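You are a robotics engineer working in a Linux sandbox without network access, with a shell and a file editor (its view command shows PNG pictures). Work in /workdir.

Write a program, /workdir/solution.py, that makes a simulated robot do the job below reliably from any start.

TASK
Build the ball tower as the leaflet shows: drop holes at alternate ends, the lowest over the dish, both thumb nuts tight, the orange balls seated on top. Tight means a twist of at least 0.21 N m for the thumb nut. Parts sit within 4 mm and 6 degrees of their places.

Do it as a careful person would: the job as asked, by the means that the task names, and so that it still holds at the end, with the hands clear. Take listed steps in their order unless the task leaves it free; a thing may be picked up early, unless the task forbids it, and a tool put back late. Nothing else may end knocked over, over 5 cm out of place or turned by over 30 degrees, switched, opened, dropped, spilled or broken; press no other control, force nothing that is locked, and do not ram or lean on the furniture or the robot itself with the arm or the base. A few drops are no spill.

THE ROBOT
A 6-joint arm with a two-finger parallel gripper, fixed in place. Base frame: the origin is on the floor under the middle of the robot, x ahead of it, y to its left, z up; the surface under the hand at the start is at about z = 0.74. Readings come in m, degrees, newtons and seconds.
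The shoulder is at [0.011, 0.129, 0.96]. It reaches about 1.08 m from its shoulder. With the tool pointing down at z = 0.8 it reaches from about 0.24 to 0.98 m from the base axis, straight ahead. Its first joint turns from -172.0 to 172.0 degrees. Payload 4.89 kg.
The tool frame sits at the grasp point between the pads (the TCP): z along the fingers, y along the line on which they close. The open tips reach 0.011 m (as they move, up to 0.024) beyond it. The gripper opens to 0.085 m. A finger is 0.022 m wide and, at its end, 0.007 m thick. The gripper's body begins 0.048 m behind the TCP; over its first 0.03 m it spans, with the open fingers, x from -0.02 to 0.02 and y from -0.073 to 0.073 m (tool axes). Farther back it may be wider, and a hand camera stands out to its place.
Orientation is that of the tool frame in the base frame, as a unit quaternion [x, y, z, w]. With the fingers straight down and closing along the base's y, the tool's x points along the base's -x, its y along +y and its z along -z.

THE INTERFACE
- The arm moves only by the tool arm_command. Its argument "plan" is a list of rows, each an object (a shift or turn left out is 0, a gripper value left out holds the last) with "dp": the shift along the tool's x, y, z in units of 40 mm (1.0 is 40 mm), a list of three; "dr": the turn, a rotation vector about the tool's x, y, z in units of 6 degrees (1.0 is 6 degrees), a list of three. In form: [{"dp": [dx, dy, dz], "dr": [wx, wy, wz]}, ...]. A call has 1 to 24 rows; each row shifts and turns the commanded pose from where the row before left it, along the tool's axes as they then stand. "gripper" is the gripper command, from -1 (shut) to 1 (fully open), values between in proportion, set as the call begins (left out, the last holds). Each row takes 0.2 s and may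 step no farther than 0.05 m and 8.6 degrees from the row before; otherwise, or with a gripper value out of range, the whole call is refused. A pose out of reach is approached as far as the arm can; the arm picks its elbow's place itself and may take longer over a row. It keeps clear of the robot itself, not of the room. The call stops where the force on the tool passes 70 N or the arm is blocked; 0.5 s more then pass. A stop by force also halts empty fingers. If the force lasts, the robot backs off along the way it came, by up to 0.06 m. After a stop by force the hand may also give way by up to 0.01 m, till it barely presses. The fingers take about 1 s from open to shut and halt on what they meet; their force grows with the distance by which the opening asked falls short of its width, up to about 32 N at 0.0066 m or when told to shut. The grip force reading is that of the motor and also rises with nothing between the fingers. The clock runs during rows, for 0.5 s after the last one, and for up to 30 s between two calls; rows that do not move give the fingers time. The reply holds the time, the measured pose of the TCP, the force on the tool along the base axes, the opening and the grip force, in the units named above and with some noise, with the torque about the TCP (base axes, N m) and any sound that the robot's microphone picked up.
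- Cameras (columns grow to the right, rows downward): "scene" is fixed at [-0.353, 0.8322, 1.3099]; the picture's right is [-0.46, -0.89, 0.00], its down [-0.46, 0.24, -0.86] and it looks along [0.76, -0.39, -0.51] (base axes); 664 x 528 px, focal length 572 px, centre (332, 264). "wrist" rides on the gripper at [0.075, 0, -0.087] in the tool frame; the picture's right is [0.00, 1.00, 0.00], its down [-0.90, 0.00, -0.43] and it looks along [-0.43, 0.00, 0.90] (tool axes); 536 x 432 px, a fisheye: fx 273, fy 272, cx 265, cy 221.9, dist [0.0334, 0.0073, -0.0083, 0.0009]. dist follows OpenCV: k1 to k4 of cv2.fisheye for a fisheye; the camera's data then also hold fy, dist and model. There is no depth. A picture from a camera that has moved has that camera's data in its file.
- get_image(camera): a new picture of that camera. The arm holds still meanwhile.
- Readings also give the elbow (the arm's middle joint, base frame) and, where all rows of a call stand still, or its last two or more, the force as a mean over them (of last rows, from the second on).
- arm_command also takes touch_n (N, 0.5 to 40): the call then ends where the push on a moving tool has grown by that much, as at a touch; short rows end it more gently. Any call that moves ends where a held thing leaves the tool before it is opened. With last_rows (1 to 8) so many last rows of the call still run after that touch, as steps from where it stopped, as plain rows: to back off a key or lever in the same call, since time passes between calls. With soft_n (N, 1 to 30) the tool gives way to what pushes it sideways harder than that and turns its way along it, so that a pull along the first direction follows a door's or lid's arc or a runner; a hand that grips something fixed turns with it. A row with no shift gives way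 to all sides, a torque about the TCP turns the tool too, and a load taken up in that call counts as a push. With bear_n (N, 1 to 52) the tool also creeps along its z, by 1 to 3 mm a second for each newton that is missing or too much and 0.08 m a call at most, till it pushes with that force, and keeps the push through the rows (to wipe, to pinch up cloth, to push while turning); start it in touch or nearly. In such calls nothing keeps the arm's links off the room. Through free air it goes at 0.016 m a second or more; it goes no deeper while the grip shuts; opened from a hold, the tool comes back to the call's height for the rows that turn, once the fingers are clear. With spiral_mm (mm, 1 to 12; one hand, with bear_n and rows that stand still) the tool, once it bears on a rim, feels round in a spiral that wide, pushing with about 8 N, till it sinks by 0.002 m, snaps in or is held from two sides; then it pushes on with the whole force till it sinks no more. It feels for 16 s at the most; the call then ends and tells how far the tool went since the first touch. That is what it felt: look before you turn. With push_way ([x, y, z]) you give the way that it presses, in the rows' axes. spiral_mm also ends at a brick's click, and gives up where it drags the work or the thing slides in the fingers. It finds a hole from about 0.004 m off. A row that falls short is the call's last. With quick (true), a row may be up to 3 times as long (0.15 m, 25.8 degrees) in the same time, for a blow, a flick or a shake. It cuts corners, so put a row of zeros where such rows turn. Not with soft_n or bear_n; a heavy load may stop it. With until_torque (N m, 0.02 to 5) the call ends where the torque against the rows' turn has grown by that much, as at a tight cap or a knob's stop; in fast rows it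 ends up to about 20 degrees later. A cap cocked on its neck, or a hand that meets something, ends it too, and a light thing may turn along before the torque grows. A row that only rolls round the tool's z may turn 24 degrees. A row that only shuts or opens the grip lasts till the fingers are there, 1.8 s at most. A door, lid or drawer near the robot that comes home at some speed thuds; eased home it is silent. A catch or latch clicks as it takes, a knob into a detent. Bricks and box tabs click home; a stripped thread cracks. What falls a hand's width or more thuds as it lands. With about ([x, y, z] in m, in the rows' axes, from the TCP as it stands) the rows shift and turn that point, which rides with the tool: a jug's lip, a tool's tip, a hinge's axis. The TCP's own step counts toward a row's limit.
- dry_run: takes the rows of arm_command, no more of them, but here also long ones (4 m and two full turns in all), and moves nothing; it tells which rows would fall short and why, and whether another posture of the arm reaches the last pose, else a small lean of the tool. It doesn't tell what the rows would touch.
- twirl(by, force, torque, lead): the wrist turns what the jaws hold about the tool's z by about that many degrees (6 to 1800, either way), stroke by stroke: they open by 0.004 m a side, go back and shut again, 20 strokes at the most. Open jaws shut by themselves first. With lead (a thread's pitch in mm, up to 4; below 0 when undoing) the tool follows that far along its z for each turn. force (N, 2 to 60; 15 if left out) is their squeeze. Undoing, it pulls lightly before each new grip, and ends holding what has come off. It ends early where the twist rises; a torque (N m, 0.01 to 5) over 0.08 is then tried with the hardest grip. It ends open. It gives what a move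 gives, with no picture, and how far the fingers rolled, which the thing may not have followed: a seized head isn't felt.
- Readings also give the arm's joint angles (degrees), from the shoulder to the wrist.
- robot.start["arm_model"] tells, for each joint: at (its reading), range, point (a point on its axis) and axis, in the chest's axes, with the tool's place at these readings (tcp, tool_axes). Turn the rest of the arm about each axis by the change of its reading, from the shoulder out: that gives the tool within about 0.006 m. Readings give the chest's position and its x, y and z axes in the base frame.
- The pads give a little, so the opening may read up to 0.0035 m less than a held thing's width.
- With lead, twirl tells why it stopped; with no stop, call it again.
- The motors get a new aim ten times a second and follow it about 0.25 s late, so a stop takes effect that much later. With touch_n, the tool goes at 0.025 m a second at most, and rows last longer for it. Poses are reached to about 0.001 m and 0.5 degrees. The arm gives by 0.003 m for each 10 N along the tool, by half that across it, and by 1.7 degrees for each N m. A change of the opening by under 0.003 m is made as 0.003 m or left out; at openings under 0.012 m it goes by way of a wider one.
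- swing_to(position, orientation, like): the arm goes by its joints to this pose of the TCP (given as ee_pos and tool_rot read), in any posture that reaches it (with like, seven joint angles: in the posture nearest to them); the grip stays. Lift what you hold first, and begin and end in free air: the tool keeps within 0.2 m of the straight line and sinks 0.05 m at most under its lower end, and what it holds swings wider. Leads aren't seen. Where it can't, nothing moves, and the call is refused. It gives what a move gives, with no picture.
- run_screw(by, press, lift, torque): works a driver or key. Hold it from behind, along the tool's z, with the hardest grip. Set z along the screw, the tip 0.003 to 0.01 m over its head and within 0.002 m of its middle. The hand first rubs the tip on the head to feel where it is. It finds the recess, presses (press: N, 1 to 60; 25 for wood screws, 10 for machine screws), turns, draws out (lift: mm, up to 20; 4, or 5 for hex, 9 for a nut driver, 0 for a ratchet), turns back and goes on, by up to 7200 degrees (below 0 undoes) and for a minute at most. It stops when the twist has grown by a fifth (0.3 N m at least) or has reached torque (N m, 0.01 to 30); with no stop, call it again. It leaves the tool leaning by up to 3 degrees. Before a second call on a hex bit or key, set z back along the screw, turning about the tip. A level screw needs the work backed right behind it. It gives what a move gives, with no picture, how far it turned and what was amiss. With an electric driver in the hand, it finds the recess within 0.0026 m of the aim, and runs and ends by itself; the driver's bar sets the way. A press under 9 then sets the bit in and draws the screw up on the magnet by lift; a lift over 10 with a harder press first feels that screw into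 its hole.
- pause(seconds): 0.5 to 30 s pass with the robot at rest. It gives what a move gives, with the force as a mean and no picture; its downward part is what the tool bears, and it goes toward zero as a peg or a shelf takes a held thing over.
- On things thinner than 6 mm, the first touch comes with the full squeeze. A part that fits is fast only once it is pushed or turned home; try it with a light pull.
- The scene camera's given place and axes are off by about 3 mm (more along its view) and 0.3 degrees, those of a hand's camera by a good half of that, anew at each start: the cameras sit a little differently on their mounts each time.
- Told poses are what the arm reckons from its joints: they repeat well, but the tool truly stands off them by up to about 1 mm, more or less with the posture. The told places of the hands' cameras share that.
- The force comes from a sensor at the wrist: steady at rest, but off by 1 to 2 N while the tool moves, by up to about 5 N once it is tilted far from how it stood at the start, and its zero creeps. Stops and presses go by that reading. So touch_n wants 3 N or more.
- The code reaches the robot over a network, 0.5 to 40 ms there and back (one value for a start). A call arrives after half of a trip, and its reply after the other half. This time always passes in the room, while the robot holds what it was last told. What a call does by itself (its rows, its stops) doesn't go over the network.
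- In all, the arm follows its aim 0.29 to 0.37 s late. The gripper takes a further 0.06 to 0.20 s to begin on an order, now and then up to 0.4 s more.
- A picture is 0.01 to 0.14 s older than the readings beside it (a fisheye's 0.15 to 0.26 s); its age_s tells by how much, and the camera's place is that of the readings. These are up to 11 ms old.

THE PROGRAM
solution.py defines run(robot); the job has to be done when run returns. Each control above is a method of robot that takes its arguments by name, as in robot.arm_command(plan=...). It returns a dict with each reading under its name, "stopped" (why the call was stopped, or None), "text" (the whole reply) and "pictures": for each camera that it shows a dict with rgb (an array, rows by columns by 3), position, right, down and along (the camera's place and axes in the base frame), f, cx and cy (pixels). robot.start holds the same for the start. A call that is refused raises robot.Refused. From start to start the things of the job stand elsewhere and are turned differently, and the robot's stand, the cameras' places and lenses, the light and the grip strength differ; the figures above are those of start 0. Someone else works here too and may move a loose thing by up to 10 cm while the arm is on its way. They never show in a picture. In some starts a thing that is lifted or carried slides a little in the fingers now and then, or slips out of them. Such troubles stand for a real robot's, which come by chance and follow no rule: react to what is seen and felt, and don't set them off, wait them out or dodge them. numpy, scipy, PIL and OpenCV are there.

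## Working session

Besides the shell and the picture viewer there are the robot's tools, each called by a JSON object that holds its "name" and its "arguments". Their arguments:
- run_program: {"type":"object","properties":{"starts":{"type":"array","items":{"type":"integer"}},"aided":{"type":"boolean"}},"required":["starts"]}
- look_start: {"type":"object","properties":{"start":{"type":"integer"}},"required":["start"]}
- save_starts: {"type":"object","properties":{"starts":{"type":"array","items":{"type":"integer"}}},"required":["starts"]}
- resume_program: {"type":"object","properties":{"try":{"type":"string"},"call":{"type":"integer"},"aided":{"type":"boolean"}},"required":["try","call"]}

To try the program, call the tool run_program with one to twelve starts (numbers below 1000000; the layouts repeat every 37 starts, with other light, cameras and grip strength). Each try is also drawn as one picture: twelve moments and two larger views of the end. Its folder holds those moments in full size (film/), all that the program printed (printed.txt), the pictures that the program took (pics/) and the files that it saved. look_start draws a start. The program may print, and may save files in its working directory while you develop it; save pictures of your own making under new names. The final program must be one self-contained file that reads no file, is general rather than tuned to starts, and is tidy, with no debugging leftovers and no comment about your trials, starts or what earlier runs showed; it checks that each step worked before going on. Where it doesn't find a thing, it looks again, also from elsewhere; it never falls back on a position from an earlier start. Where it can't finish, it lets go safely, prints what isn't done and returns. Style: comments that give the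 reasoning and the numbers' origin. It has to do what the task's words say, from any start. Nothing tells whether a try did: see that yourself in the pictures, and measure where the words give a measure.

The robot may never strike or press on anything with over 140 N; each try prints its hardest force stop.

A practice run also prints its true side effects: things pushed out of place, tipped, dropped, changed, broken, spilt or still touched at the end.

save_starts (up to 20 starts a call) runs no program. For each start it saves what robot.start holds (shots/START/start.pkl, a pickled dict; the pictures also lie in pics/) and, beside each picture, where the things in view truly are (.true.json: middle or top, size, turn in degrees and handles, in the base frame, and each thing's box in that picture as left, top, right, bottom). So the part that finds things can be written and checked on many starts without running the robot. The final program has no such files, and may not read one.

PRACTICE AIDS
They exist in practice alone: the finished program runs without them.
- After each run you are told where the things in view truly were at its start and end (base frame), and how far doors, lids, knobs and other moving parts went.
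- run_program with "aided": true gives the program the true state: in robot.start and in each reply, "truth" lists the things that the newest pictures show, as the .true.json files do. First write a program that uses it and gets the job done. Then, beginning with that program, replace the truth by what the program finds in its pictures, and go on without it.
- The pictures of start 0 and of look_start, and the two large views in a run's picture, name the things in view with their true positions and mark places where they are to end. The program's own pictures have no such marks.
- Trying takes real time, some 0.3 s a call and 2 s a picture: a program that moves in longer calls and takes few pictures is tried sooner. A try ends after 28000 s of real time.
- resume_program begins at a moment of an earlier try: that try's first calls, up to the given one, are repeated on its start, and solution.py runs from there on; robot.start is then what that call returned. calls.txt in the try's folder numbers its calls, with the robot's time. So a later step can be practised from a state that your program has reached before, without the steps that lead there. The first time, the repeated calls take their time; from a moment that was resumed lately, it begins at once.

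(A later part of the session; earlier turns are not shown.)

```bash
cd /workdir && cat src/c_vision.py
```

```text
# --------------------------------------------------------------------------------------
# Pictures, outlines of the parts, and fitting the one to the other
# --------------------------------------------------------------------------------------

def camera_axes(picture):
    return np.column_stack([picture["right"], picture["down"], picture["along"]])


class Mount:
    """How the wrist camera sits in the tool's frame: as told, and how far that is off."""

    def __init__(self, picture, tcp, frame):
        self.told_place, self.told_axes = (picture["position"] - tcp) @ frame, frame.T @ camera_axes(picture)
        self.set(np.zeros(6))

    def set(self, error):
        self.error = error
        self.place, self.axes = self.told_place + self.told_axes @ error[:3], self.told_axes @ turn(error[3:])


class View:
    """A wrist picture. The camera is placed by the TCP's reading, so that what it sees and where
    the hand goes share the same errors; only its axes are told more finely than the tool's."""

    def __init__(self, picture, tcp, gap, mount):
        self.data, self.mount = picture, mount
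        self.tcp, self.frame = tcp, camera_axes(picture) @ mount.told_axes.T
        self.image = cv2.GaussianBlur(picture["rgb"].astype(np.float32), (0, 0), 0.6)
        self.free = self.unhidden(gap)
        # The share of each pixel's surroundings that is burnt out to white.
        self.glare = cv2.blur(np.float32(self.image.min(2) > 244), (25, 25))

    @property
    def eye(self):
        return self.tcp + self.frame @ self.mount.place

    @property
    def axes(self):
        return self.frame @ self.mount.axes

    def project(self, points):
        """Pixels of points, by OpenCV's fisheye model."""
        d = self.data
        local = (points - self.eye) @ self.axes
        radius = np.hypot(local[..., 0], local[..., 1])
        angle = np.minimum(np.arctan2(radius, local[..., 2]), 1.4)
        scale = angle * np.polyval([*d["dist"][::-1], 1], angle ** 2) / np.maximum(radius, 1e-9)
        return local[..., :2] * scale[..., None] * [d["f"], d["fy"]] + [d["cx"], d["cy"]]

    def unhidden(self, gap):
        """Mask of the pixels that show the room, not the hand or the lens's dark corners."""
        mask = np.zeros(self.image.shape[:2], np.uint8)
        cv2.circle(mask, (int(self.data["cx"]), int(self.data["cy"])), int(1.08 * self.data["f"]), 1, -1)
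        mask[:3], mask[-3:], mask[:, :3], mask[:, -3:] = 0, 0, 0, 0
        tip, half = tip_reach(gap), gap / 2
        # Boxes round a finger, the links behind it, and the palm: x reach, y from and to, z from and to.
        boxes = [(0.0115, half, half + 0.009, tip - 0.04, tip), (0.009, half, half + 0.017, tip - 0.04, tip - 0.012),
                 (0.02, half - 0.002, half + 0.046, tip - 0.06, tip - 0.038),
                 (0.02, half / 2 - 0.004, 0.073, -0.07, tip - 0.056), (0.021, 0, 0.04, -0.07, -0.05)]
        for (x, y0, y1, z0, z1), sign in itertools.product(boxes, (1, -1)):
            corners = np.array(list(itertools.product((-x, x), (sign * y0, sign * y1), (z0, z1))))
            pixels = self.project(self.tcp + corners @ self.frame.T)
            cv2.fillConvexPoly(mask, cv2.convexHull(np.int32(pixels + 0.5)), 0)
        return cv2.erode(mask, np.ones((3, 3), np.uint8))

    def without(self, solid):
        """This view with something in the foreground masked out."""
        twin = copy.copy(self)
        half = solid.half + [solid.radius + 0.001, solid.radius + 0.001, 0.001]
        if solid.radius:
            rim = np.vstack([arc(z * UP, half[0], 16)[:, :3] for z in (-half[2], half[2])])
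        else:
            rim = np.array(list(itertools.product(np.linspace(-1, 1, 9), (-1, 1), (-1, 1)))) * half
        twin.free = self.free.copy()
        cv2.fillConvexPoly(twin.free, cv2.convexHull(np.int32(self.project(solid.centre + rim @ solid.frame.T) + 0.5)), 0)
        return twin

    def index(self, pixels):
        pixels = np.clip(pixels + 0.5, 0, np.array(self.free.shape[::-1]) - 1).astype(int)
        return pixels[..., 1], pixels[..., 0]

    def shows(self, pixels):
        return self.free[self.index(pixels)] > 0

    def colours(self, pixels):
        flat = np.float32(pixels).reshape(-1, pixels.shape[-2], 2)
        return cv2.remap(self.image, flat, None, cv2.INTER_LINEAR).reshape(*pixels.shape[:-1], 3)


# An outline is a table with a row for each sample: the point, the direction along the
# edge, and its style: any edge, one that is darker on its left, a dark line or a bright line.
EDGE, HOLE, PRINT, RIM = range(4)


def segment(a, b, count, style=EDGE):
    a, b = np.array(a, float), np.array(b, float)
    points = a + ((np.arange(count) + 0.5) / count)[:, None] * (b - a)
    return np.column_stack([points, np.tile(unit(b - a), (count, 1)), np.full(count, style)])


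def arc(centre, radius, count, style=EDGE, middle=0.0, span=360.0):
    angles = middle + span * ((np.arange(count) + 0.5) / count - 0.5)
    return np.column_stack([centre + radius * heading(angles), heading(angles + 90), np.full(count, style)])


def placed(rows, origin, frame=np.eye(3)):
    return np.column_stack([rows[:, :3] @ frame.T + origin, rows[:, 3:6] @ frame.T, rows[:, 6]])


def slab_outline(eye, size, thickness):
    """The edges of the face of a slab that is toward the eye, and the far edges of those sides that it sees."""
    middle = (size[2] - thickness / 2) * UP
    # The narrow faces are only taken where the eye is over 60 degrees off the wide ones.
    roll = turn([90 * round(bearing([(eye - middle)[2] * 1.7, -eye[1]]) / 90), 0, 0])
    eye, size = (eye - middle) @ roll, np.abs([*size[:2], thickness] @ roll)
    corners = np.array([(1, -1, 1), (1, 1, 1), (-1, 1, 1), (-1, -1, 1)]) * size / 2
    rows = []
    for a, b in zip(corners, np.roll(corners, -1, 0)):
        top = segment(a, b, int(np.linalg.norm(b - a) / 0.007) + 3)
        sight = eye - top[:, :3]
        # The angle that the side fills. Under 0.009 (2.5 px) its two edges blur into one.
        width = size[2] * (sight @ np.cross(top[0, 3:6], UP)) / np.sum(sight ** 2, 1)
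        rows += [top[(width < 0.001) | (width > 0.009)], placed(top[width > 0.009], -size[2] * UP)]
    return placed(np.vstack(rows), middle, roll)


def holes_outline(eye, holes, bottom, top):
    """The mouths of holes (x, radius) through a slab, on whichever face the eye sees well."""
    rise = unit(eye - (bottom + top) / 2 * UP)[2]
    if abs(rise) < 0.2:
        return []
    face = (top * UP, np.eye(3)) if rise > 0 else (bottom * UP, turn([180, 0, 0]))
    return [placed(arc([x, 0, 0], radius, int(7 + 1200 * radius), HOLE), *face) for x, radius in holes]


def tube_outline(eye, radius, height, bore, count=24, style=HOLE):
    """A tube that stands on the origin: its two sides, its rims, and the bore's mouth."""
    toward, off = bearing(eye), np.hypot(*eye[:2])
    near = np.degrees(np.arccos(min(1, radius / max(off, 1e-6))))
    rows = []
    for z, facing in ((height, eye[2] - height), (0, -eye[2])):
        rise = facing / np.linalg.norm(eye - z * UP)
        if rise > 0.2:
            mouth = arc(z * UP, bore, count * 2 // 3, style)
            mouth[:, 3:6] *= 1 if z else -1
            rows += [arc(z * UP, radius, count), mouth]
        elif near > 30:
            rows.append(arc(z * UP, radius, count // 3, EDGE, toward, 1.5 * near))
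    sides = int(height * off / np.linalg.norm(eye) / 0.003)
    if near > 30 and sides:
        rows += [segment(foot, foot + height * UP, sides) for foot in radius * heading(toward + np.array([near, -near]))]
    return np.vstack(rows)


def turned_outline(eye, profile):
    """All the rims and flanks of a round thing that the thing itself does not hide from the eye."""
    rows = [arc(z * UP, radius, int(8 + 1200 * radius)) for radius, z in profile if radius]
    for (r0, z0), (r1, z1) in zip(profile, profile[1:]):
        # Sights graze a cone this far round from the side that faces the eye.
        cosine = (r0 + (eye[2] - z0) * (r1 - r0) / (z1 - z0)) / max(np.hypot(*eye[:2]), 1e-6) if z1 > z0 else 1
        for way in heading(bearing(eye) + np.degrees(np.arccos(cosine)) * np.array([1, -1])) if abs(cosine) < 1 else ():
            rows.append(segment(r0 * way + z0 * UP, r1 * way + z1 * UP, int((z1 - z0) / 0.003) + 1))
    rows = np.vstack(rows)
    # Each sight is followed through a drawing of the cross-section, at 4 px to the millimetre.
    body = cv2.erode(cv2.fillPoly(np.zeros((160, 160), np.uint8), [np.int32(profile * 4000 + 8)], 1), np.ones((3, 3)))
    sights = rows[:, None, :3] + np.linspace(0.001, 0.055, 55)[:, None] * unit(eye - rows[:, None, :3])
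    across, up = np.int32(np.clip(np.array([np.hypot(*sights.T[:2]), sights.T[2]]) * 4000 + 8, 0, 159))
    return rows[~body[up, across].any(0)]


def ball_outline(eye, radius=0.0095):
    sight = eye - radius * UP
    axis = unit(sight)
    side = unit(np.cross(axis, [0.3, 1, 0]))
    sine = radius / np.linalg.norm(sight)
    return placed(arc(radius * sine * UP, radius * np.sqrt(1 - sine ** 2), 24), radius * UP,
                  np.column_stack([side, np.cross(axis, side), axis]))


def ramp_outline(eye):
    top, rise = BOXES["ramp"][2], unit(eye)[2]
    holes = [(-ROD_X, 0.0044), (ROD_X, 0.0044)] + [(DROP_X, 0.0105)] * int(rise < 0)
    rows = [slab_outline(eye, BOXES["ramp"], top)] + holes_outline(eye, holes, 0, top)
    if rise > 0.2:
        # The channel: square at its shallow end, round about the drop hole.
        rows += [segment([-0.0845, 0.0105, top], [-0.0845, -0.0105, top], 6), arc([DROP_X, 0, top], 0.0105, 12, HOLE, 0, 170)]
        rows += [segment([-0.06, y, top], [DROP_X, y, top], 14) for y in (-0.0105, 0.0105)]
    return np.vstack(rows)


def bar_outline(eye):
    top, rise = BOXES["bar"][2], unit(eye)[2]
    holes = [(FUNNEL_X, 0.014), (SEATS_X[0], 0.006), (SEATS_X[1], 0.006)] + [(-ROD_X, 0.0043), (ROD_X, 0.0043)] * int(rise > 0)
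    rows = [slab_outline(eye, BOXES["bar"], BAR_PLATE)] + holes_outline(eye, holes, top - BAR_PLATE, top)
    # From above, the plate hides the two legs that it stands on.
    for foot in np.array([[-ROD_X, 0, 0], [ROD_X, 0, 0]]) if eye[2] < 0.6 * abs(eye[1]) else ():
        rows.append(placed(tube_outline(eye - foot, 0.009, top - BAR_PLATE, 0.0044), foot))
    return np.vstack(rows)


def base_outline(eye):
    top = BOXES["base"][2]
    return np.vstack([slab_outline(eye, BOXES["base"], top), arc([DROP_X, 0, top], 0.0264, 40, PRINT)])


def leaflet_outline(eye):
    """The leaflet's edges; its foot lies along x and it leans back toward y."""
    width, length, foot = BOXES["leaflet"]
    right, up = np.array([width / 2, 0, 0]), length * turn([LEAFLET_SLOPE, 0, 0])[:, 1]
    corners = np.array([-right, right, right + up, -right + up]) + foot * UP
    return np.vstack([segment(a, b, 25) for a, b in zip(corners, np.roll(corners, -1, 0))])


def nut_outline(eye):
    """Only the upper face: the lower edge is rounded and stands on a collar."""
    top = ROUND["nut"][1] * UP
    return np.vstack([arc(top, 0.0136, 32), arc(top, 0.0044, 20, HOLE)])


def rim_outline(eye, kind):
    """The white rim, 2.6 mm thick, of dish or funnel. From afar it is one line."""
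    radius, height = ROUND[kind]
    if np.linalg.norm(eye) > 0.2:
        return arc(height * UP, radius - 0.0013, 40, RIM)
    outer = arc(height * UP, radius, 32, HOLE) * [1, 1, 1, -1, -1, -1, 1]
    return np.vstack([outer, arc(height * UP, radius - 0.0026, 32, HOLE)])


def funnel_outline(eye):
    """The rim, and both ends of the spout's bore as far as the eye can look in."""
    def seen_through(rows, radius, height):
        crossing = rows[:, :3] + (eye - rows[:, :3]) * (height - rows[:, 2:3]) / (eye[2] - rows[:, 2:3])
        return rows[np.hypot(*crossing.T[:2]) < radius - 0.001]

    (radius, height), bore, throat = ROUND["funnel"], 0.0104, 0.009
    spout = arc(throat * UP, bore, 24)
    if np.linalg.norm(eye) < 0.2:
        spout = np.vstack([spout, seen_through(arc(0 * UP, bore, 32), bore, throat)])
    return np.vstack([rim_outline(eye, "funnel"), seen_through(spout, radius - 0.0026, height)])


OUTLINES = {
    "base": base_outline,
    "ramp": ramp_outline,
    "bar": bar_outline,
    "board": lambda eye: slab_outline(eye, BOXES["board"], BOXES["board"][2]),
    "leaflet": leaflet_outline,
    "spacer": lambda eye: tube_outline(eye, 0.0088, 0.024, 0.0044),
    "nut": nut_outline,
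    "nut on rod": lambda eye: nut_outline(eye)[:32],       # the rod fills its bore
    "dish": lambda eye: rim_outline(eye, "dish"),
    "funnel": funnel_outline,
    "ball": ball_outline,
}


class Part:
    """A thing of the kit. Its origin is the middle of its underside; long parts lie along their x."""

    def __init__(self, kind, origin, frame=np.eye(3), name=None):
        self.kind, self.name, self.shape = kind, name or kind, kind
        self.origin, self.frame = np.array(origin, float), frame
        self.match = 0.0

    def at(self, *local):
        return self.origin + np.array(local).squeeze() @ self.frame.T

    def moved(self, change, pivot=None):
        """A copy, shifted by change[:3] and turned by change[3:] (base axes) about a point."""
        pivot = self.centre if pivot is None else pivot
        spin = turn(change[3:])
        return self.carried(pivot + change[:3] - spin @ pivot, spin)

    def carried(self, point, frame):
        """Where a part that is given in the tool's frame is, with the tool at this pose."""
        twin = copy.copy(self)
        twin.origin, twin.frame = point + frame @ self.origin, frame @ self.frame
        return twin

    def in_tool(self, point, frame):
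        return self.carried(-point @ frame, frame.T)

    @property
    def yaw(self):
        return bearing(self.frame[:, 0])

    @property
    def height(self):
        return (BOXES.get(self.kind) or ROUND[self.kind])[-1]

    @property
    def centre(self):
        return self.at(0, 0, self.height / 2)

    @property
    def rolled(self):
        """Whether it is a spacer that lies on its side."""
        return self.kind == "spacer" and bool(abs(self.frame[2, 2]) < 0.7)

    @property
    def lying(self):
        """Whether it is more than 5 degrees off the upright."""
        return bool(self.frame[2, 2] < 0.996)

    @property
    def tilt(self):
        """As resting takes it."""
        return bearing([self.frame[2, 2], np.hypot(*self.frame[2, :2]) if self.kind in ROUND else self.frame[2, 1]])

    @property
    def floor(self):
        """The height of its lowest point."""
        out, up = PROFILES[self.kind].T
        if self.kind == "ball":
            return self.centre[2] - out.max()
        if self.kind in ROUND:
            return self.origin[2] + np.min(up * self.frame[2, 2] - out * np.hypot(*self.frame[2, :2]))
        ends = BOXES[self.kind][0] / 2 * abs(self.frame[2, 0])
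        return self.origin[2] + np.min(up * self.frame[2, 2] - out * abs(self.frame[2, 1])) - ends

    @property
    def band(self):
        """Where the pads can hold it, which is where it is widest: that width, and the band's thickness and height."""
        out, up = PROFILES[self.kind].T
        return 2 * out.max(), np.ptp(up[out == out.max()]), np.mean(up[out == out.max()])

    @property
    def waist(self):
        return self.at(0, 0, self.band[2])

    def outline(self, eye):
        if self.lying and self.kind in ("nut", "dish", "funnel"):
            return turned_outline(eye, PROFILES[self.kind])
        return OUTLINES[self.shape](eye)

    def solid(self):
        if self.kind == "leaflet":
            # The face, and the stand behind it as a thick slab.
            frame, half = self.frame @ turn([LEAFLET_SLOPE, 0, 0]), np.array([*BOXES["leaflet"][:2], 0.15]) / 2
            return Solid(self.at(0, 0, self.height) + frame @ (half * [0, 1, -1]), frame, half)
        if self.kind in ROUND:
            return Solid(self.centre, self.frame, [0, 0, self.height / 2], ROUND[self.kind][0])
        return Solid(self.centre, self.frame, np.array(BOXES[self.kind]) / 2)


def resting(kind, point, yaw=0.0, tilt=0.0, floor=TABLE, name=None):
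    """A part with its band over a point. A round one is tilted toward yaw, a long one about its length."""
    part = Part(kind, 0 * UP, turn([0, 0, yaw]) @ turn([0, tilt, 0] if kind in ROUND else [tilt, 0, 0]), name)
    part.origin = np.append(point[:2] - part.waist[:2], floor - part.floor)
    return part


def in_sight(rows, eye, solids):
    """The samples of an outline that none of the solids hides from the eye."""
    for solid in solids:
        sights = rows[:, None, :3] + np.linspace(0, 1, 60)[:, None] * (eye - rows[:, None, :3])
        rows = rows[solid.distance(sights).min(1) > 0]
    return rows


class Tower(Part):
    """The base with its two rods, and the parts built onto it so far, in its own frame."""

    def __init__(self, base):
        super().__init__("base", base.origin, base.frame)
        self.built, self.rods_only = [], False

    @property
    def stack(self):
        return max([self.height] + [part.origin[2] + part.height for part in self.built if part.kind in BOXES])

    def parts(self):
        return [part.carried(self.origin, self.frame) for part in self.built]

    def outline(self, eye):
        """The rods' upper ends, and the base's board and top level as far as the stack leaves them in sight."""
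        top, rows = ROD_TOP - TABLE, []
        for foot in np.array([[-ROD_X, 0, 0], [ROD_X, 0, 0]]):
            rows.append(arc(foot + top * UP, ROD_RADIUS - 0.001, 16))       # inside the tip's chamfer
            for side in foot + ROD_RADIUS * heading(bearing(eye - foot) + np.array([88, -88])):
                rows.append(segment(side + (top - 0.002) * UP, side + (top - 0.06) * UP, 12))
        rows = np.vstack(rows + [base_outline(eye)] * (not self.rods_only))
        if self.stack > self.height:
            rows = in_sight(rows, eye, [Solid(self.stack / 2 * UP, np.eye(3), [0.122, 0.019, self.stack / 2])])
        for level in [part for part in self.built if part.kind in BOXES and not self.rods_only][-1:]:
            own = placed(level.outline((eye - level.origin) @ level.frame), level.origin, level.frame)
            rows = np.vstack([rows, own[np.hypot(np.abs(own[:, 0]) - ROD_X, own[:, 1]) > 0.014]])
        return in_sight(rows, eye, [part.solid() for part in self.built if part.kind in ("nut", "ball", "funnel")])

    def solids(self):
        half = (ROD_TOP - TABLE) / 2
        rods = [Solid(self.at(x, 0, half), self.frame, [0, 0, half], ROD_RADIUS) for x in (-ROD_X, ROD_X)]
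        others = [part.solid() for part in self.parts() if part.kind == "dish" or part.centre[2] > TABLE + self.stack]
        return rods + others + [self.solid(), self.stack_solid()]

    def stack_solid(self):
        return Solid(self.at(0, 0, self.stack / 2), self.frame, [0.12, 0.018, self.stack / 2])


def find_edges(part, view, reach):
    """Looks for the part's outline within reach pixels of where it should be.

    Gives, for the samples in view: their places on the part, the edge's normal in the
    picture, the pixel where the edge was found, its distance in pixels, and its clarity (0 to 1).
    """
    rows = part.outline((view.eye - part.origin) @ part.frame)
    pixels = view.project(part.at(rows[:, :3]))
    along = unit(view.project(part.at(rows[:, :3] + 1e-4 * rows[:, 3:6])) - pixels)
    normal = along[:, ::-1] * [-1, 1]
    seen = view.shows(pixels + 2 * normal) & view.shows(pixels - 2 * normal)
    seen &= np.minimum(*(view.image[view.index(pixels + side * normal)].min(1) for side in (-2, 2))) < 246
    rows, pixels, normal = rows[seen], pixels[seen], normal[seen]
    if not len(rows):
        return np.zeros((0, 3)), normal, pixels, np.zeros(0), np.zeros(0)
    steps = np.arange(-np.ceil(2 * reach) - 5, np.ceil(2 * reach) + 6) / 2
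    probes = pixels[:, None] + steps[None, :, None] * normal[:, None]
    profile = view.colours(probes)
    slope = profile[:, 5:-3] - profile[:, 3:-5]
    dip = (profile[:, 8:] + profile[:, :-8]).mean(2) / 2 - profile[:, 4:-4].mean(2)
    strength = np.choose(np.int32(rows[:, 6:]), [np.sqrt(np.mean(slope ** 2, 2)), slope.mean(2), dip, -dip])
    strength = np.maximum(strength, 0) * view.shows(probes[:, 4:-4])
    steps = steps[4:-4]
    peak = (strength[:, 1:-1] >= strength[:, :-2]) & (strength[:, 1:-1] >= strength[:, 2:])
    best = 1 + np.argmax(peak * np.sqrt(strength[:, 1:-1]) * np.exp(-(steps[1:-1] / reach) ** 2), 1)
    index = np.arange(len(rows))
    before, top, after = (strength[index, best + k] for k in (-1, 0, 1))
    offset = steps[best] + np.clip(0.25 * (before - after) / np.minimum(before - 2 * top + after, -1e-6), -0.25, 0.25)
    # Grain alone gives slopes of about 2 grey levels a pixel, a plain edge 8 and more.
    clarity = np.clip((top - 2) / 6, 0, 1) * peak[index, best - 1]
    return rows[:, :3], normal, pixels + offset[:, None] * normal, offset, clarity


def misses(part, view, edges):
    places, normal, found = edges[:3]
    return np.sum((view.project(part.at(places).reshape(-1, 3)) - found) * normal, 1)


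def edge_weights(edges, reach):
    offset, clarity = edges[3:]
    return np.sqrt(clarity / (1 + (offset / (0.35 * reach)) ** 2))


def match(part, views):
    """The share of the outline that has a clear edge within about a pixel."""
    edges = [find_edges(part, view, 1.5) for view in views]
    hits = np.concatenate([e[4] * np.exp(-(e[3] / 0.9) ** 2) for e in edges])
    return hits.sum() / (len(hits) + 4)


# Ways in which a part may differ from a guess: one row for each, scaled by how much is likely.
ON_TABLE = np.diag([0.02, 0.02, 0, 0, 0, 10.0])[[0, 1, 5]]


def fit(part, views, freedom=ON_TABLE, reaches=(6, 4, 2.5, 1.5, 1.5), pivot=None):
    """Moves a copy of the part till its outline lies on the edges in the pictures."""
    amount = np.zeros(len(freedom))
    for reach in reaches:
        trials = [part.moved((amount + 1e-3 * nudge) @ freedom, pivot) for nudge in np.eye(len(freedom) + 1, len(freedom), -1)]
        rows = []
        for view in views:
            edges = find_edges(trials[0], view, reach)
            rows.append(np.column_stack([misses(trial, view, edges) for trial in trials]) * edge_weights(edges, reach)[:, None])
        rows = np.vstack(rows)
        slopes = (rows[:, 1:] - rows[:, :1]) / 1e-3
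        amount -= np.linalg.solve(slopes.T @ slopes + np.eye(len(amount)), slopes.T @ rows[:, 0] + amount)
    result = part.moved(amount @ freedom, pivot)
    result.match = match(result, views)
    return result


def calibrate(sightings, mount):
    """Fits the camera's mount together with the parts; sightings pairs each part with its views.

    The part is first fitted in each view alone, so that the right edges are taken however far
    the views disagree.
    """
    parts, edges = [part for part, _ in sightings], []
    for part, seen_in in sightings:
        alone = [(fit(part, [view]), view) for view in seen_in]
        edges.append([(view, find_edges(own, view, 1.5)) for own, view in alone if own.match > 0.65])
    spread = np.array([0.002] * 3 + [0.2] * 3)  # how far the told mount is said to be off

    def residuals(i, part):
        return np.concatenate([[]] + [edge_weights(e, 1.5) * misses(part, view, e) for view, e in edges[i]])

    def with_mount(change):
        mount.set(mount.error + change * spread)
        return [residuals(i, part) for i, part in enumerate(parts)]

    for tolerance in (100, 2, 1, 0.7):
        now = with_mount(np.zeros(6))
        nudged = [with_mount(1e-2 * step) for step in np.diff(np.eye(7, 6, -1), axis=0)]
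        with_mount(-1e-2 * np.eye(6)[5])
        # Samples along one edge err alike, so they count for less against what was told.
        normal, right = 9 * np.eye(6 + 3 * len(parts)), np.zeros(6 + 3 * len(parts))
        right[:6] = 9 * mount.error / spread
        for i, part in enumerate(parts):
            slopes = np.column_stack([row[i] - now[i] for row in nudged]
                                     + [residuals(i, part.moved(1e-2 * way)) - now[i] for way in ON_TABLE]) / 1e-2
            weighted = slopes.T / (1 + (now[i] / tolerance) ** 2)
            index = np.r_[:6, 6 + 3 * i:9 + 3 * i]
            normal[np.ix_(index, index)] += weighted @ slopes
            right[index] += weighted @ now[i]
        change = -np.linalg.solve(normal, right)
        parts = [part.moved(change[6 + 3 * i:9 + 3 * i] @ ON_TABLE) for i, part in enumerate(parts)]
        with_mount(change[:6])
    return parts
```

```bash
cd /workdir && cat src/d_find.py
```

```text
# --------------------------------------------------------------------------------------
# Finding things in a set of pictures
# --------------------------------------------------------------------------------------

def floor_under(points, supports):
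    """The height that a thing over these points rests at: the table's, or the top of a flat support."""
    floor = np.full(points.shape[:-1], TABLE)
    for support in supports:
        over = np.all(np.abs((points - support.origin) @ support.frame)[..., :2] < np.array(BOXES[support.kind][:2]) / 2, -1)
        floor = np.maximum(floor, over * (support.origin[2] + support.height))
    return floor


class TopView:
    """Pictures blended into a map of what is at one height over table and supports: colours, and edges' directions."""

    def __init__(self, views, height, cell=0.0015, supports=()):
        self.height, self.cell, self.supports = height, cell, supports
        # Each picture serves for a square about the place that it is aimed at.
        aims = np.array([view.eye + (view.eye[2] - height) * view.axes[:, 2] * [0.7, 0.7, 0] for view in views])
        spans = np.array([[min(0.36, 1.5 * (view.eye[2] - height))] for view in views])
        self.corner = np.min(aims - spans, 0)[:2]
        size = self.index(np.max(aims + spans, 0)) + 2
        self.colour, self.edges = np.zeros((*size, 3), np.float32), np.zeros(size, np.complex64)
        self.weight = np.full(size, 1e-9, np.float32)
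        for view, first, last in zip(views, self.index(aims - spans), self.index(aims + spans)):
            window = np.s_[first[0]:last[0], first[1]:last[1]]
            points = self.place(np.moveaxis(np.mgrid[window], 0, -1))
            pixels = view.project(points)
            colour = view.colours(pixels)
            # Steep sights count most: they show the least of the things' sides.
            slant = np.sum((points - view.eye)[..., :2] ** 2, -1) / (view.eye[2] - height) ** 2
            weight = cv2.blur(cv2.erode(np.float32(view.shows(pixels)), np.ones((13, 13))), (9, 9))
            weight *= np.exp(-slant / 0.15 - 4 * view.glare[view.index(pixels)])
            level = np.log(cv2.GaussianBlur(colour, (0, 0), 0.7) + 20)
            # Squaring the gradient makes an edge the same whichever side is the brighter.
            square = np.mean((np.gradient(level, axis=0) + 1j * np.gradient(level, axis=1)) ** 2, 2)
            steep = np.sqrt(np.abs(square)) + 1e-9
            self.edges[window] += weight * square / steep ** 2 * np.clip((steep - 0.012) / 0.035, 0, 1)
            self.colour[window] += weight[..., None] * colour
            self.weight[window] += weight
        self.edges /= self.weight
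        self.colour /= self.weight[..., None]

    def index(self, points):
        return np.int32((points[..., :2] - self.corner) / self.cell + 0.5)

    def place(self, index):
        points = np.insert(self.corner + index * self.cell, 2, self.height, axis=-1)
        points[..., 2] += floor_under(points, self.supports) - TABLE
        return points

    def search(self, pieces, yaws, count):
        """The best places (point, yaw, score) for a shape whose pieces all have to lie on edges."""
        reach = max(np.hypot(rows[:, 0], rows[:, 1]).max() for rows in pieces)
        shrink = 3 if reach > 0.05 else 1
        field = ndimage.gaussian_filter(self.edges, 0.6 * shrink)[::shrink, ::shrink]
        (height, width), cell = field.shape, self.cell * shrink
        margin = int(reach / cell) + 2
        real, imaginary = np.pad(field.real, margin), np.pad(field.imag, margin)
        best, best_yaw = np.zeros(field.shape, np.float32), np.zeros(field.shape)
        for yaw in yaws:
            score, spin = 1.0, turn([0, 0, yaw]).T
            for rows in pieces:
                total = np.zeros(field.shape, np.float32)
                for (i, j, _), (x, y, _) in zip(np.int32(rows[:, :3] @ spin / cell + margin + 0.5), rows[:, 3:6] @ spin):
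                    window = np.s_[i:i + height, j:j + width]
                    total += cv2.addWeighted(real[window], y * y - x * x, imaginary[window], -2 * x * y, 0)
                score = score * np.maximum(total / len(rows), 0.02)
            best_yaw[score > best] = yaw
            best = np.maximum(best, score)
        best **= 1 / len(pieces)
        peaks = np.argwhere((best == ndimage.maximum_filter(best, 9)) & (best > 0.1))
        peaks = peaks[np.argsort(-best[tuple(peaks.T)])[:count]]
        return [(self.place(peak * shrink), best_yaw[tuple(peak)], best[tuple(peak)]) for peak in peaks]

    def table_colour(self):
        """Most of what is plain and right under the camera is table."""
        return np.median(self.colour[(self.weight > 0.3 * self.weight.max()) & (np.abs(self.edges) < 0.05)], 0)


def box_pieces(size):
    x, y = size[0] / 2, size[1] / 2
    return [segment([-x, y, 0], [x, y, 0], 14), segment([-x, -y, 0], [x, -y, 0], 14),
            np.vstack([segment([end, -y, 0], [end, y, 0], 4) for end in (-x, x)])]


def ring_pieces(radius):
    return [arc(0 * UP, radius, 8, EDGE, middle, 120) for middle in (0, 120, 240)]


def steepest(views, point, count=3):
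    """The views that show a point best: from nearly above, and without glare."""
    showing = [view for view in views if view.shows(view.project(point))]
    return sorted(showing, key=lambda view: 0.3 * view.glare[view.index(view.project(point))] - unit(view.eye - point)[2])[:count]


def tint(part, places, views, white):
    """Hue (degrees), saturation and brightness, against the table's, of places on a part."""
    colours = []
    for view in views:
        pixels = view.project(part.at(places))
        colours += list(view.colours(pixels[None])[0][view.shows(pixels)])
    colour = np.median(colours or [white], 0) / white
    return cv2.cvtColor(np.float32(colour)[None, None], cv2.COLOR_RGB2HSV)[0, 0]


def spot(x, z, radius):
    return arc([x, 0, z], radius, 12)[:, :3]


def fit_streak(part, views):
    """Fits a lying spacer. It mirrors the grey table, so it shows only by the gleam along its back."""
    groups = [segment([x, 0, 0], [x + 0.008, 0, 0], 4) for x in (-0.012, -0.004, 0.004)]
    groups += [segment([-0.012, y, 0], [0.012, y, 0], 4) for y in (-0.009, 0.009)]
    groups += [segment([x, -0.003, 0], [x, 0.003, 0], 4) for x in (-0.015, 0.015)]
    groups += [arc(0 * UP, 0.023, 4, EDGE, middle, 60) for middle in range(0, 360, 60)]
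    places = np.vstack(groups)
    centre, yaw = part.centre, bearing(part.frame[:, 2])
    for step, turn_step in ((0.002, 6), (0.0007, 2)):
        poses = np.array(list(itertools.product(range(-3, 4), repeat=3))) * [step, step, turn_step] + [*centre[:2], yaw]
        points = (np.insert(poses[:, :2], 2, centre[2] + 0.007, axis=1)[:, None]
                  + places[:, :1] * heading(poses[:, 2:]) + places[:, 1:2] * heading(poses[:, 2:] + 90))
        # In the blue channel the wooden tray, too, is darker than the gleam.
        level = np.log(np.stack([view.colours(view.project(points))[..., 2] for view in views]) + 10)
        level = level.reshape(len(views), len(poses), -1, 4).mean(-1)
        contrast = level[..., :3].min(-1) - level[..., 3:].max(-1)
        best = np.argmax((contrast + 2 * (level[..., :3].mean(-1) - level[..., 3:7].mean(-1))).mean(0))
        centre[:2], yaw = poses[best, :2], poses[best, 2]
    result = resting("spacer", centre, yaw, 90, part.floor)
    result.match = np.mean(np.clip(contrast[:, best] / 0.25, -1, 1))
    return result


def refit(part, views):
    """The part as these views show it, if it lies within a few pixels of where it was thought to."""
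    if part.rolled:
        return fit_streak(part, views)
    return fit(part, views, reaches=(16, 12, 8, 6, 4, 2.5) if part.kind == "leaflet" else (8, 5, 3, 2, 1.5, 1.5))


def fit_propped(part, views):
    """Fits a part that may have come to lie partly on others. That is less likely, so it counts for less."""
    if part.kind in BOXES:
        lifts = [(0.015, 0, 0), (0.009, 0, 4), (0.009, 0, -4), (0.019, 0, 9), (0.019, 0, -9), (0.009, 18, 0), (0.009, -18, 0)]
    else:
        lifts = [(0.008, 0, 0)] + [(0.006, *20 * heading(way)[:2]) for way in range(0, 360, 90)]
    axes = turn([0, 0, part.yaw]).T
    freedom = block_diag(np.diag([0.02, 0.02, 0.006]), np.diag([6.0, 6.0, 10.0]) @ axes)
    best = max((fit(part.moved(np.append(rise * UP, np.array([roll, pitch, 0]) @ axes)), views, freedom, (8, 5, 3, 2, 1.5, 1.5))
                for rise, roll, pitch in lifts), key=lambda part: part.match)
    best.match = (best.match - 0.1) * (best.floor > TABLE - 0.004)
    return best


def best_first(parts):
    return sorted(parts, key=lambda part: -part.match)


def looks_right(part, views, white):
    """Whether the colours, too, are those of this kind. Names a ramp after its hue."""
    if part.kind == "ramp":
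        hue, saturation, _ = tint(part, spot(0.093, part.height / 2, 0.004), views, white)
        part.name = min(RAMPS, key=lambda name: abs(wrap(hue - RAMPS[name])))
        return saturation > 0.12
    if part.kind == "ball":
        hue, saturation, _ = tint(part, spot(0, part.height / 2, 0.004), views, white)
        return 10 < hue < 42 and saturation > 0.15 + tint(part, spot(0, 0, 0.016), views, white)[1]
    if part.kind == "leaflet":
        face = spot(0, 0, 0.1) @ turn([LEAFLET_SLOPE, 0, 0]).T + 0.12 * turn([LEAFLET_SLOPE, 0, 0])[:, 1]
        return part.match > 0.7 and tint(part, face, views, white)[2] > 1
    if part.rolled:
        return tint(part, segment(0 * UP, part.height * UP, 12)[:, :3], views, white)[1] < 0.25
    if part.kind == "nut" and part.lying:
        hue, saturation, _ = tint(part, spot(0, part.band[2], 0.01), views, white)
        return 25 < hue < 75 and saturation > 0.2
    if part.kind in ("spacer", "nut"):
        bore, face = (tint(part, spot(0, part.height, radius), views, white) for radius in (0.001, 0.0068))
        return bore[2] < 0.75 * face[2] and (part.kind == "nut" or face[1] < 0.25)
    if part.kind in ("dish", "funnel"):
        return tint(part, spot(0, part.height, 0.02), views, white)[1] < 0.25
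    # Pale wood burns out to white in strong light, so it goes by its outline alone.
    return part.match > 0.55 or part.lying


def guesses(kind, tilt, low, high, count):
    """Rough poses for a kind at this tilt, from the top views at the low things' level and at the high ones'.
    Each is a list of the poses that look alike from above."""
    if kind == "leaflet":
        foot = [segment([x, 0, 0], [x + 0.14, 0, 0], 8) for x in (-0.21, -0.07, 0.07)]
        return [[Part(kind, [*point[:2], TABLE], turn([0, 0, yaw + 180 * (heading(yaw + 90) @ point < 0)]))]
                for point, yaw, _ in low.search(foot, np.arange(0, 180, 2), 16)]
    if kind == "spacer" and tilt:
        return [[resting(kind, point, yaw, 90)] for point, yaw, _ in low.search(box_pieces((0.023, 0.009)), np.arange(0, 180, 15), 120)]
    model = resting(kind, 0 * UP, 0, tilt, 0)
    width, thickness, _ = model.band
    across, tall = np.abs(model.frame[1:, 1:]) @ [width, thickness] if kind in BOXES else (width, thickness)
    top = high if model.waist[2] + tall / 2 > 0.02 else low
    if kind in BOXES:
        return [[resting(kind, point, yaw + flip, tilt) for flip in (0, 180)]
                for point, yaw, _ in top.search(box_pieces((BOXES[kind][0], across)), np.arange(0, 180, 3), count + 6)]
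    if tilt % 180:
        rows = placed(model.outline((UP - model.origin) @ model.frame), model.origin, model.frame)
        pieces, yaws = [third[::3] for third in np.array_split(rows[np.argsort(bearing(rows.T))], 3)], np.arange(0, 360, 20)
    else:
        pieces, yaws = ring_pieces(width / 2) + (ring_pieces(0.0044) if kind in ("spacer", "nut") else []), [0]
    return [[resting(kind, point, yaw, tilt)] for point, yaw, _ in top.search(pieces, yaws, 2 * count + 14)]


def find(wanted, views, known, agreeing=3, supports=(), fallen=False):
    """Finds up to so many things of each kind, apart from the known ones, best first.

    A find has to match in that many views at once, which rules out the leaflet's drawings.
    Round things are looked for on the table, on the parts' tray and on the supports.
    Fallen things may lie in any way; such finds are less sure, and want a closer look.
    """
    low, high = (TopView(views, TABLE + height, supports=supports) for height in (0.012, 0.025))
    white, found = low.table_colour(), []

    def taken(part):
        return any(other.solid().distance(part.centre) < 0.004 or part.kind == "ramp" and other.name == part.name
                   for other in known + found if other.kind != "board")

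    def set_down(part):
        if part.kind in ROUND:
            trays = [other for other in known + found if other.kind == "board"]
            rise = floor_under(part.centre, [*supports, *trays]) - TABLE
            # A ball lies in one of the tray's holes.
            part.origin[2] += rise - 0.0022 * (part.kind == "ball" and rise > 0)
        return part

    def seen_in(part):
        return steepest(views, part.centre, 6 if part.kind == "leaflet" else agreeing)

    for kind in sorted(wanted, key=["leaflet", "base", "board", "ramp", "bar", "funnel", "dish", "nut", "ball", "spacer"].index):
        missing = wanted[kind]
        # A lying spacer's match is of another sort, so the standing ones are taken first.
        for tilts in [(0,), (90,)] if kind == "spacer" else [TILTS[kind] if fallen else (0,)]:
            places = [list(map(set_down, poses)) for tilt in tilts if missing for poses in guesses(kind, tilt, low, high, missing)]
            fitted = best_first(best_first(refit(pose, seen_in(pose)) for pose in poses)[0]
                                for poses in places if seen_in(poses[0]) and not taken(poses[0]))
            if fallen and kind in BOXES:
                fitted = best_first(fitted + [fit_propped(part, seen_in(part)) for part in fitted[:4] if part.match < 0.65])
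            for part in fitted:
                if missing and part.match > 0.45 - 0.1 * fallen and looks_right(part, seen_in(part), white) and not taken(part):
                    found.append(part)
                    missing -= 1
    return found


def identify(guess, views):
    """Tries all the ways in which a fallen part may lie on close-ups of it, and gives the best."""
    floor = TABLE if guess.kind in BOXES else guess.floor
    poses = [resting(guess.kind, guess.waist, guess.yaw + yaw, tilt, floor, guess.name) for tilt in TILTS[guess.kind]
             for yaw in ((0, 180) if guess.kind in BOXES else range(0, 360, 45) if tilt % 180 else (0,))]
    fitted = best_first(fit(pose, views, reaches=(14, 10, 7, 4, 2.5, 1.5, 1.5)) for pose in [guess] + poses)
    return best_first(fitted + [fit_propped(part, views) for part in fitted[:4] if part.kind != "ball"])[0]
```

```bash
cd /workdir && cat src/e_bench.py
```

```text
# --------------------------------------------------------------------------------------
# What lies where, and how the hand can get at it
# --------------------------------------------------------------------------------------

class Bench:
    """The base with what is built on it, the loose things, and a map of the other clutter."""

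    def __init__(self, kin):
        self.kin, self.base, self.things = kin, None, []
        self.map = self.room_map = self.table_spots = None
        self.failed_grips = []

    def note_clutter(self, views):
        """Whatever is not plain grey table and not a known thing counts as clutter."""
        self.map = top = TopView(views, TABLE + 0.008, 0.002)
        _, saturation, value = cv2.split(cv2.cvtColor(top.colour / top.table_colour(), cv2.COLOR_RGB2HSV))
        blocked = ndimage.binary_opening((np.abs(top.edges) > 0.7) | (saturation > 0.14) | (value > 1.5) | (value < 0.3))
        cells = np.argwhere(blocked)
        # Thin marks a little way from a known thing are its shadow's edge.
        reach = np.where(ndimage.binary_opening(blocked, iterations=3)[blocked], 0.014, 0.035)
        for part in [self.base] + self.things:
            blocked[tuple(cells[part.solid().distance(top.place(cells)) < reach].T)] = False
        self.room_map = ndimage.distance_transform_edt(np.pad(~blocked[1:-1, 1:-1], 1)) * top.cell
        # Between the places where the kit lies there is sure to be table.
        ends = [part.at(x * (part.kind in BOXES), 0, 0) for part in [self.base] + self.things for x in (-0.09, 0.09)]
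        inside = np.zeros(blocked.shape, np.uint8)
        cv2.fillConvexPoly(inside, cv2.convexHull(top.index(np.array(ends))[:, ::-1].copy()), 1)
        self.table_spots = top.place(7 * np.argwhere(inside[::7, ::7])) * [1, 1, 0] + TABLE * UP

    def room(self, points):
        """Distance over the table from these points to the nearest clutter."""
        index = np.clip(self.map.index(points), 0, np.array(self.room_map.shape) - 1)
        return self.room_map[index[..., 0], index[..., 1]]

    def solids(self, but=None):
        return [part.solid() for part in self.things if part is not but] + (self.base.solids() if self.base else [])

    def margin(self, points, solids):
        """Distance over the table from these points to anything at all."""
        low = points * [1, 1, 0] + (TABLE + 0.005) * UP
        return np.minimum.reduce([self.room(points)] + [solid.distance(low) for solid in solids])

    def free_spots(self, part, tilt=0.0):
        """Copies of a part that rest on bare table, no two alike; first those that are roomy, handy and near the part."""
        long = part.kind in BOXES
        yaws = np.arange(0, 180, 15) if long else np.zeros(1)
        along = np.linspace(-0.11, 0.11, 9)[:, None, None] * heading(yaws) * long
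        margins = self.margin(self.table_spots[:, None, None] + along, self.solids(but=part)).min(1)
        # One that is put down on an edge needs room to tip over.
        margins -= part.band[0] / 2 + 0.012 * bool(tilt)
        radii = np.hypot(*(self.table_spots - self.kin.origin).T[:2])
        by_tower, way = (np.hypot(*(self.table_spots - other.centre).T[:2]) for other in (self.base, part))
        costs = np.maximum(0, np.abs(radii - 0.6) - 0.12) + np.maximum(0, 0.25 - by_tower) + 0.6 * way
        costs = costs[:, None] / 0.1 + np.maximum(0, 0.03 - margins) / 0.008
        costs[margins < 0.008] = np.inf
        while np.isfinite(costs.min()):
            i, j = np.unravel_index(np.argmin(costs), costs.shape)
            near = np.linalg.norm(self.table_spots - self.table_spots[i], axis=1) < 0.04
            costs[np.ix_(near, np.abs(wrap(2 * (yaws - yaws[j]))) < 50)] = np.inf
            for flip in (0, 180)[:1 + long]:
                yield resting(part.kind, self.table_spots[i], yaws[j] + flip, tilt, name=part.name)

    def trouble(self, points, frames, gap, rise, solids):
        """For each hand pose, how tight it is to come down to it by rise: 0 is roomy, inf impossible."""
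        balls = hand_balls(gap)
        centres = points[:, None] + np.einsum("nij,mj->nmi", frames, balls[:, :3])
        # The clutter is up to about 30 mm high.
        gaps = np.maximum(self.room(centres), centres[..., 2] - TABLE - 0.03) - balls[:, 3]
        # Where a finger tip would meet the table first, the part is let go that much above it.
        drop = np.maximum(0, TABLE - np.min(centres[..., 2] - balls[:, 3], 1))
        cost, ups = np.where(drop < 0.003, 0.0, np.inf), way_up(frames)
        for height in np.linspace(0, rise, 4):
            alive = np.flatnonzero(np.isfinite(cost))
            q = self.kin.joints(points[alive] + height * ups[alive], frames[alive])
            reached = ~np.isnan(q[:, 0])
            cost[alive[~reached]] = np.inf
            alive, q = alive[reached], q[reached]
            hand, arm = clearance(self.kin, q, balls, solids)
            tight = 4 * np.maximum(0, 1 - hand / 0.008) ** 2 + 4 * np.maximum(0, 1 - arm / 0.025) ** 2
            # Stay off the last joint's stops and the stretched elbow, to leave room for corrections.
            tight += np.abs(q[:, 5]) / 400 + np.maximum(0, np.abs(q[:, 5]) - 150) / 15 + np.maximum(0, 22 - q[:, 2]) / 7
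            cost[alive] = np.where((hand > 0.001) & (arm > 0.003), np.maximum(cost[alive], tight), np.inf)
        return cost + np.clip(1 - gaps.min(1) / 0.008, 0, 2) + drop / 0.001

    def best_pose(self, held, targets, gap, rise, but=None):
        """The target that is the least trouble to put the held part at, and that trouble."""
        costs = self.trouble(*hand_poses(held, targets), gap, rise, self.solids(but))
        return targets[np.argmin(costs)], costs.min()


class Grip:
    """A way to hold a part: the hand's pose, its opening on the way down, and the width held."""

    def __init__(self, part, spot, frame, width, bite, opening, cost=0.0):
        self.part, self.frame, self.width, self.opening, self.cost = part, frame, width, opening, cost
        # The finger tips reach 5 mm past the spot, but their lowest corner, open or shut,
        # stays bite above what the part rests on.
        corners = np.array([(x, y * (gap / 2 + 0.007), tip_reach(gap))
                            for x in (-0.011, 0.011) for y in (-1, 1) for gap in (width, opening)])
        self.point = spot - (tip_reach(width) - 0.005) * frame[:, 2]
        too_deep = max(0, part.floor + bite - self.point[2] - np.min(corners @ frame[2]))
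        # Leaning pads reach lowest with a corner, so that is brought toward the spot of a lying part.
        slope, up = frame[2, 0], way_up(frame)
        aside = slope * min(0.011, too_deep / max(slope ** 2, 1e-9)) * part.lying
        self.point += aside * frame[:, 0] + (too_deep - aside * slope) / up[2] * up
        self.held = part.in_tool(self.point, frame)
        self.spot = (spot - part.origin) @ part.frame

    def is_like(self, other):
        return np.hypot(*(self.point - other.point)[:2]) < 0.012 and abs(self.frame[:, 1] @ other.frame[:, 1]) > 0.85


# How far above a part's underside the finger tips stay. On a spacer that clears the tray's
# pegs; on funnel and ball it clears the top bar once they are seated.
BITE = {"spacer": 0.012, "nut": 0.002, "dish": 0.003, "funnel": 0.013, "ball": 0.0045, "ramp": 0.002, "bar": 0.012,
        "base": 0.004}


def firm_grips(part):
    """Grips with the pads flat on the part's sides, so that it stays just as it lay."""
    if part.lying:
        return []
    leans = [0] if part.kind == "nut" else [0, 6, -6, 12, -12, 18, -18, 24, -24, 32, -32, 40, -40, 48, -48]
    if part.kind in ROUND:
        width = 2 * ROUND[part.kind][0]
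        ways = [(azimuth, 0.0) for azimuth in range(0, 360, 15)]
    else:
        # Long parts are carried by their middle. The base is only dragged, so an end will do.
        offsets = (0, 0.11, -0.11) if part.kind == "base" else (-0.02, -0.035, -0.05, 0, 0.02, 0.035)
        width = BOXES[part.kind][1]
        ways = [(part.yaw + flip, sign * offset) for flip, sign in ((0, 1), (180, -1)) for offset in offsets]
    # The deeper a spacer sits in the fingers, the farther it may slide in them.
    bites = [BITE[part.kind]] + [0.003] * int(part.kind == "spacer" and part.floor < TABLE + 0.002)
    return [Grip(part, part.at(offset, 0, 0), hand_frame(azimuth, lean), width, bite, min(width + play, OPEN),
                 abs(lean) / 12 + min(abs(offset) / 0.03, 2) + (play < 0.01) + bite / 0.01)
            for azimuth, offset in ways for lean in leans for play in (0.016, 0.007) for bite in bites]


def round_grips(part, tilt):
    """Grips across the band of a round part that is to be put down at this tilt. To stand it up, the hand
    leans by half the change toward the end that is to be the top, and then as far the other way."""
    axis, change = part.frame[:, 2], abs(part.tilt - tilt)
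    ends = [part] + [resting("spacer", part.centre, bearing(-axis), 90, part.floor)] * part.rolled
    azimuths = range(0, 360, 15) if abs(axis[2]) > 0.996 else (bearing(axis), bearing(-axis))
    width, bite = part.band[0], 0.0015 if part.lying else BITE[part.kind]
    # A spacer is taken nearer its top. The camera is in the way of leaning far to its side.
    grips = [Grip(end, end.at(0, 0, (end.band[2] + 0.003 * part.rolled) * part.lying), hand_frame(azimuth, lean), width, bite,
                  width + play, abs(abs(lean + change / 13) - change / 2) / 15 + (play < 0.01))
             for end in ends for azimuth in azimuths for play in (0.016, 0.007)
             for lean in (-65, -58, -52, -45, -38, -30, -20, -10, 0, 10, 20, 26, 32, 38, 45, 52)]
    # One that has rolled up against something can still be taken by its ends.
    return grips + [Grip(part, part.centre + offset * part.frame[:, 1], hand_frame(bearing(axis) + flip, lean), part.height, bite,
                         part.height + 0.012, 2 + abs(offset) / 0.005 + abs(lean) / 20) for flip in (90, -90) if part.rolled
                    for lean in (0, 20, -20, 40, -40) for offset in (0, 0.005, -0.005, 0.009, -0.009)]


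def long_grips(part, leans, offsets):
    """Grips across a long part however it lies, with the hand tipped sideways if need be."""
    width, thickness, height = part.band
    grips = []
    for flip, lean, side in itertools.product((0, 180), leans, range(-48, 49, 3)):
        frame = hand_frame(part.yaw + flip, lean, side)
        up, near = way_up(frame), np.sign(way_up(frame) @ part.frame[:, 1])
        across, upward = np.abs([frame[:, 1], up] @ part.frame)[:, 1:]
        # What can be pinched: where along the part; its middle and size in the cross-section; along which of these; the bite.
        pinches = [(offsets, (0, height), (width, thickness), 0, 0.001)] * int(across[0] > 0.75)
        # One on its side is taken by its upper edge, so that the lower finger clears the table when it is tipped over.
        pinches += [(offsets, (near * (width / 2 - 0.008), height), (0.016, thickness), 1, 0.018)] * int(across[1] > 0.9)
        # Where the upper finger cannot get past, it goes into the ramp's channel or the bar's big hole, and the two take the wall.
        if not part.lying and abs(side) > 6 and abs(lean) < 20:
            pinches.append(((0, 0.03, 0.05), (near * 0.01375, 0.011), (0.0065, 0.008), 0, 0.001) if part.kind == "ramp" else
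                           ((FUNNEL_X,), (near * 0.01335, height), (0.0093, thickness), 0, 0.009))
        for places, middle, size, axis, bite in pinches:
            span, corner = across @ size, (upward[1 - axis] * size[1 - axis] - upward[axis] * size[axis]) / 2
            for x in places:
                grip = Grip(part, part.at(x, *middle) - 0.008 * up, frame, min(span, size[axis]), bite, span + 0.006)
                # How far the tips get past the lower of the two upper corners.
                past = corner - (grip.point + tip_reach(span) * frame[:, 2] - part.at(x, *middle)) @ up + 0.008 * abs(frame[2, 0])
                grip.cost = abs(lean) / 20 + abs(side) / 6 + abs(x) / 0.04 + max(0, 0.006 - past) / 0.001 + 10 * (1 - across[axis])
                grips += [grip] * int(past > 0.002)
    return grips


def loose_grips(part, tilt):
    """Grips that are only good for putting a part down elsewhere, at this tilt."""
    if part.kind in ROUND:
        return round_grips(part, tilt)
    return long_grips(part, range(-45, 46, 15), (0, 0.03, -0.03, 0.06, -0.06, 0.09, -0.09))


def end_grips(part):
    """Grips on a long part's end, with the fingers pointing in along it."""
    return [grip for grip in long_grips(part, (-58, -52, -45, -38, 38, 45, 52), (0.09, -0.09))
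            if grip.spot[0] * (grip.frame[:, 2] @ part.frame[:, 0]) < 0]


def swing(held, spot):
    """Hand poses that bring a long part, held by one end and standing steeply on the other, down to a spot.
    On the way the hand comes upright, and the part turns between the pads."""
    pads = np.array([0, 0, 0.017])
    end = np.sign((pads - held.origin) @ held.frame[:, 0])
    foot, axis = spot.at(-end * BOXES[spot.kind][0] / 2, 0, 0), -end * spot.frame[:, 1]
    point, frame = hand_pose(held, spot.moved(np.append(0 * UP, 75 * axis), foot))
    t = np.linspace(0, 1, 36)[:, None]
    frames = frame @ turn(t * turn_between(frame, hand_frame(bearing(np.cross(frame[:, 1], -UP)))))
    # It ends 12 mm short of the table; the rest goes by touch.
    return foot + turn(-72 * t * axis) @ (point + frame @ pads - foot) - frames @ pads, frames


def hand_poses(held, targets):
    """Where the hand has to be for the held part to be at each target."""
    frames = np.array([target.frame @ held.frame.T for target in targets])
    return np.array([target.origin for target in targets]) - frames @ held.origin, frames


def hand_pose(held, target):
    return [table[0] for table in hand_poses(held, [target])]


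def turned_ways(target):
    """A round part is as well placed however it is turned about the upright."""
    if target.kind not in ROUND:
        return [target]
    return [target.moved(np.array([0, 0, 0, 0, 0, yaw])) for yaw in range(0, 360, 15)]


def choose_grip(bench, part, grips, place_cost):
    """The least troublesome grip, counting what place_cost makes of it; None if none will do."""
    costs = np.array([grip.cost + 3.0 * sum(grip.is_like(other) for other in bench.failed_grips) for grip in grips])
    for opening in {grip.opening for grip in grips}:
        some = [i for i, grip in enumerate(grips) if grip.opening == opening]
        costs[some] += bench.trouble(np.array([grips[i].point for i in some]), np.array([grips[i].frame for i in some]),
                                     opening, HOVER, bench.solids(but=part))
    best, least = None, np.inf
    for i in np.argsort(costs)[:250]:
        if costs[i] < least:
            total = costs[i] + place_cost(grips[i].held, grips[i].opening)
            if total < least:
                best, least = grips[i], total
    return best
```

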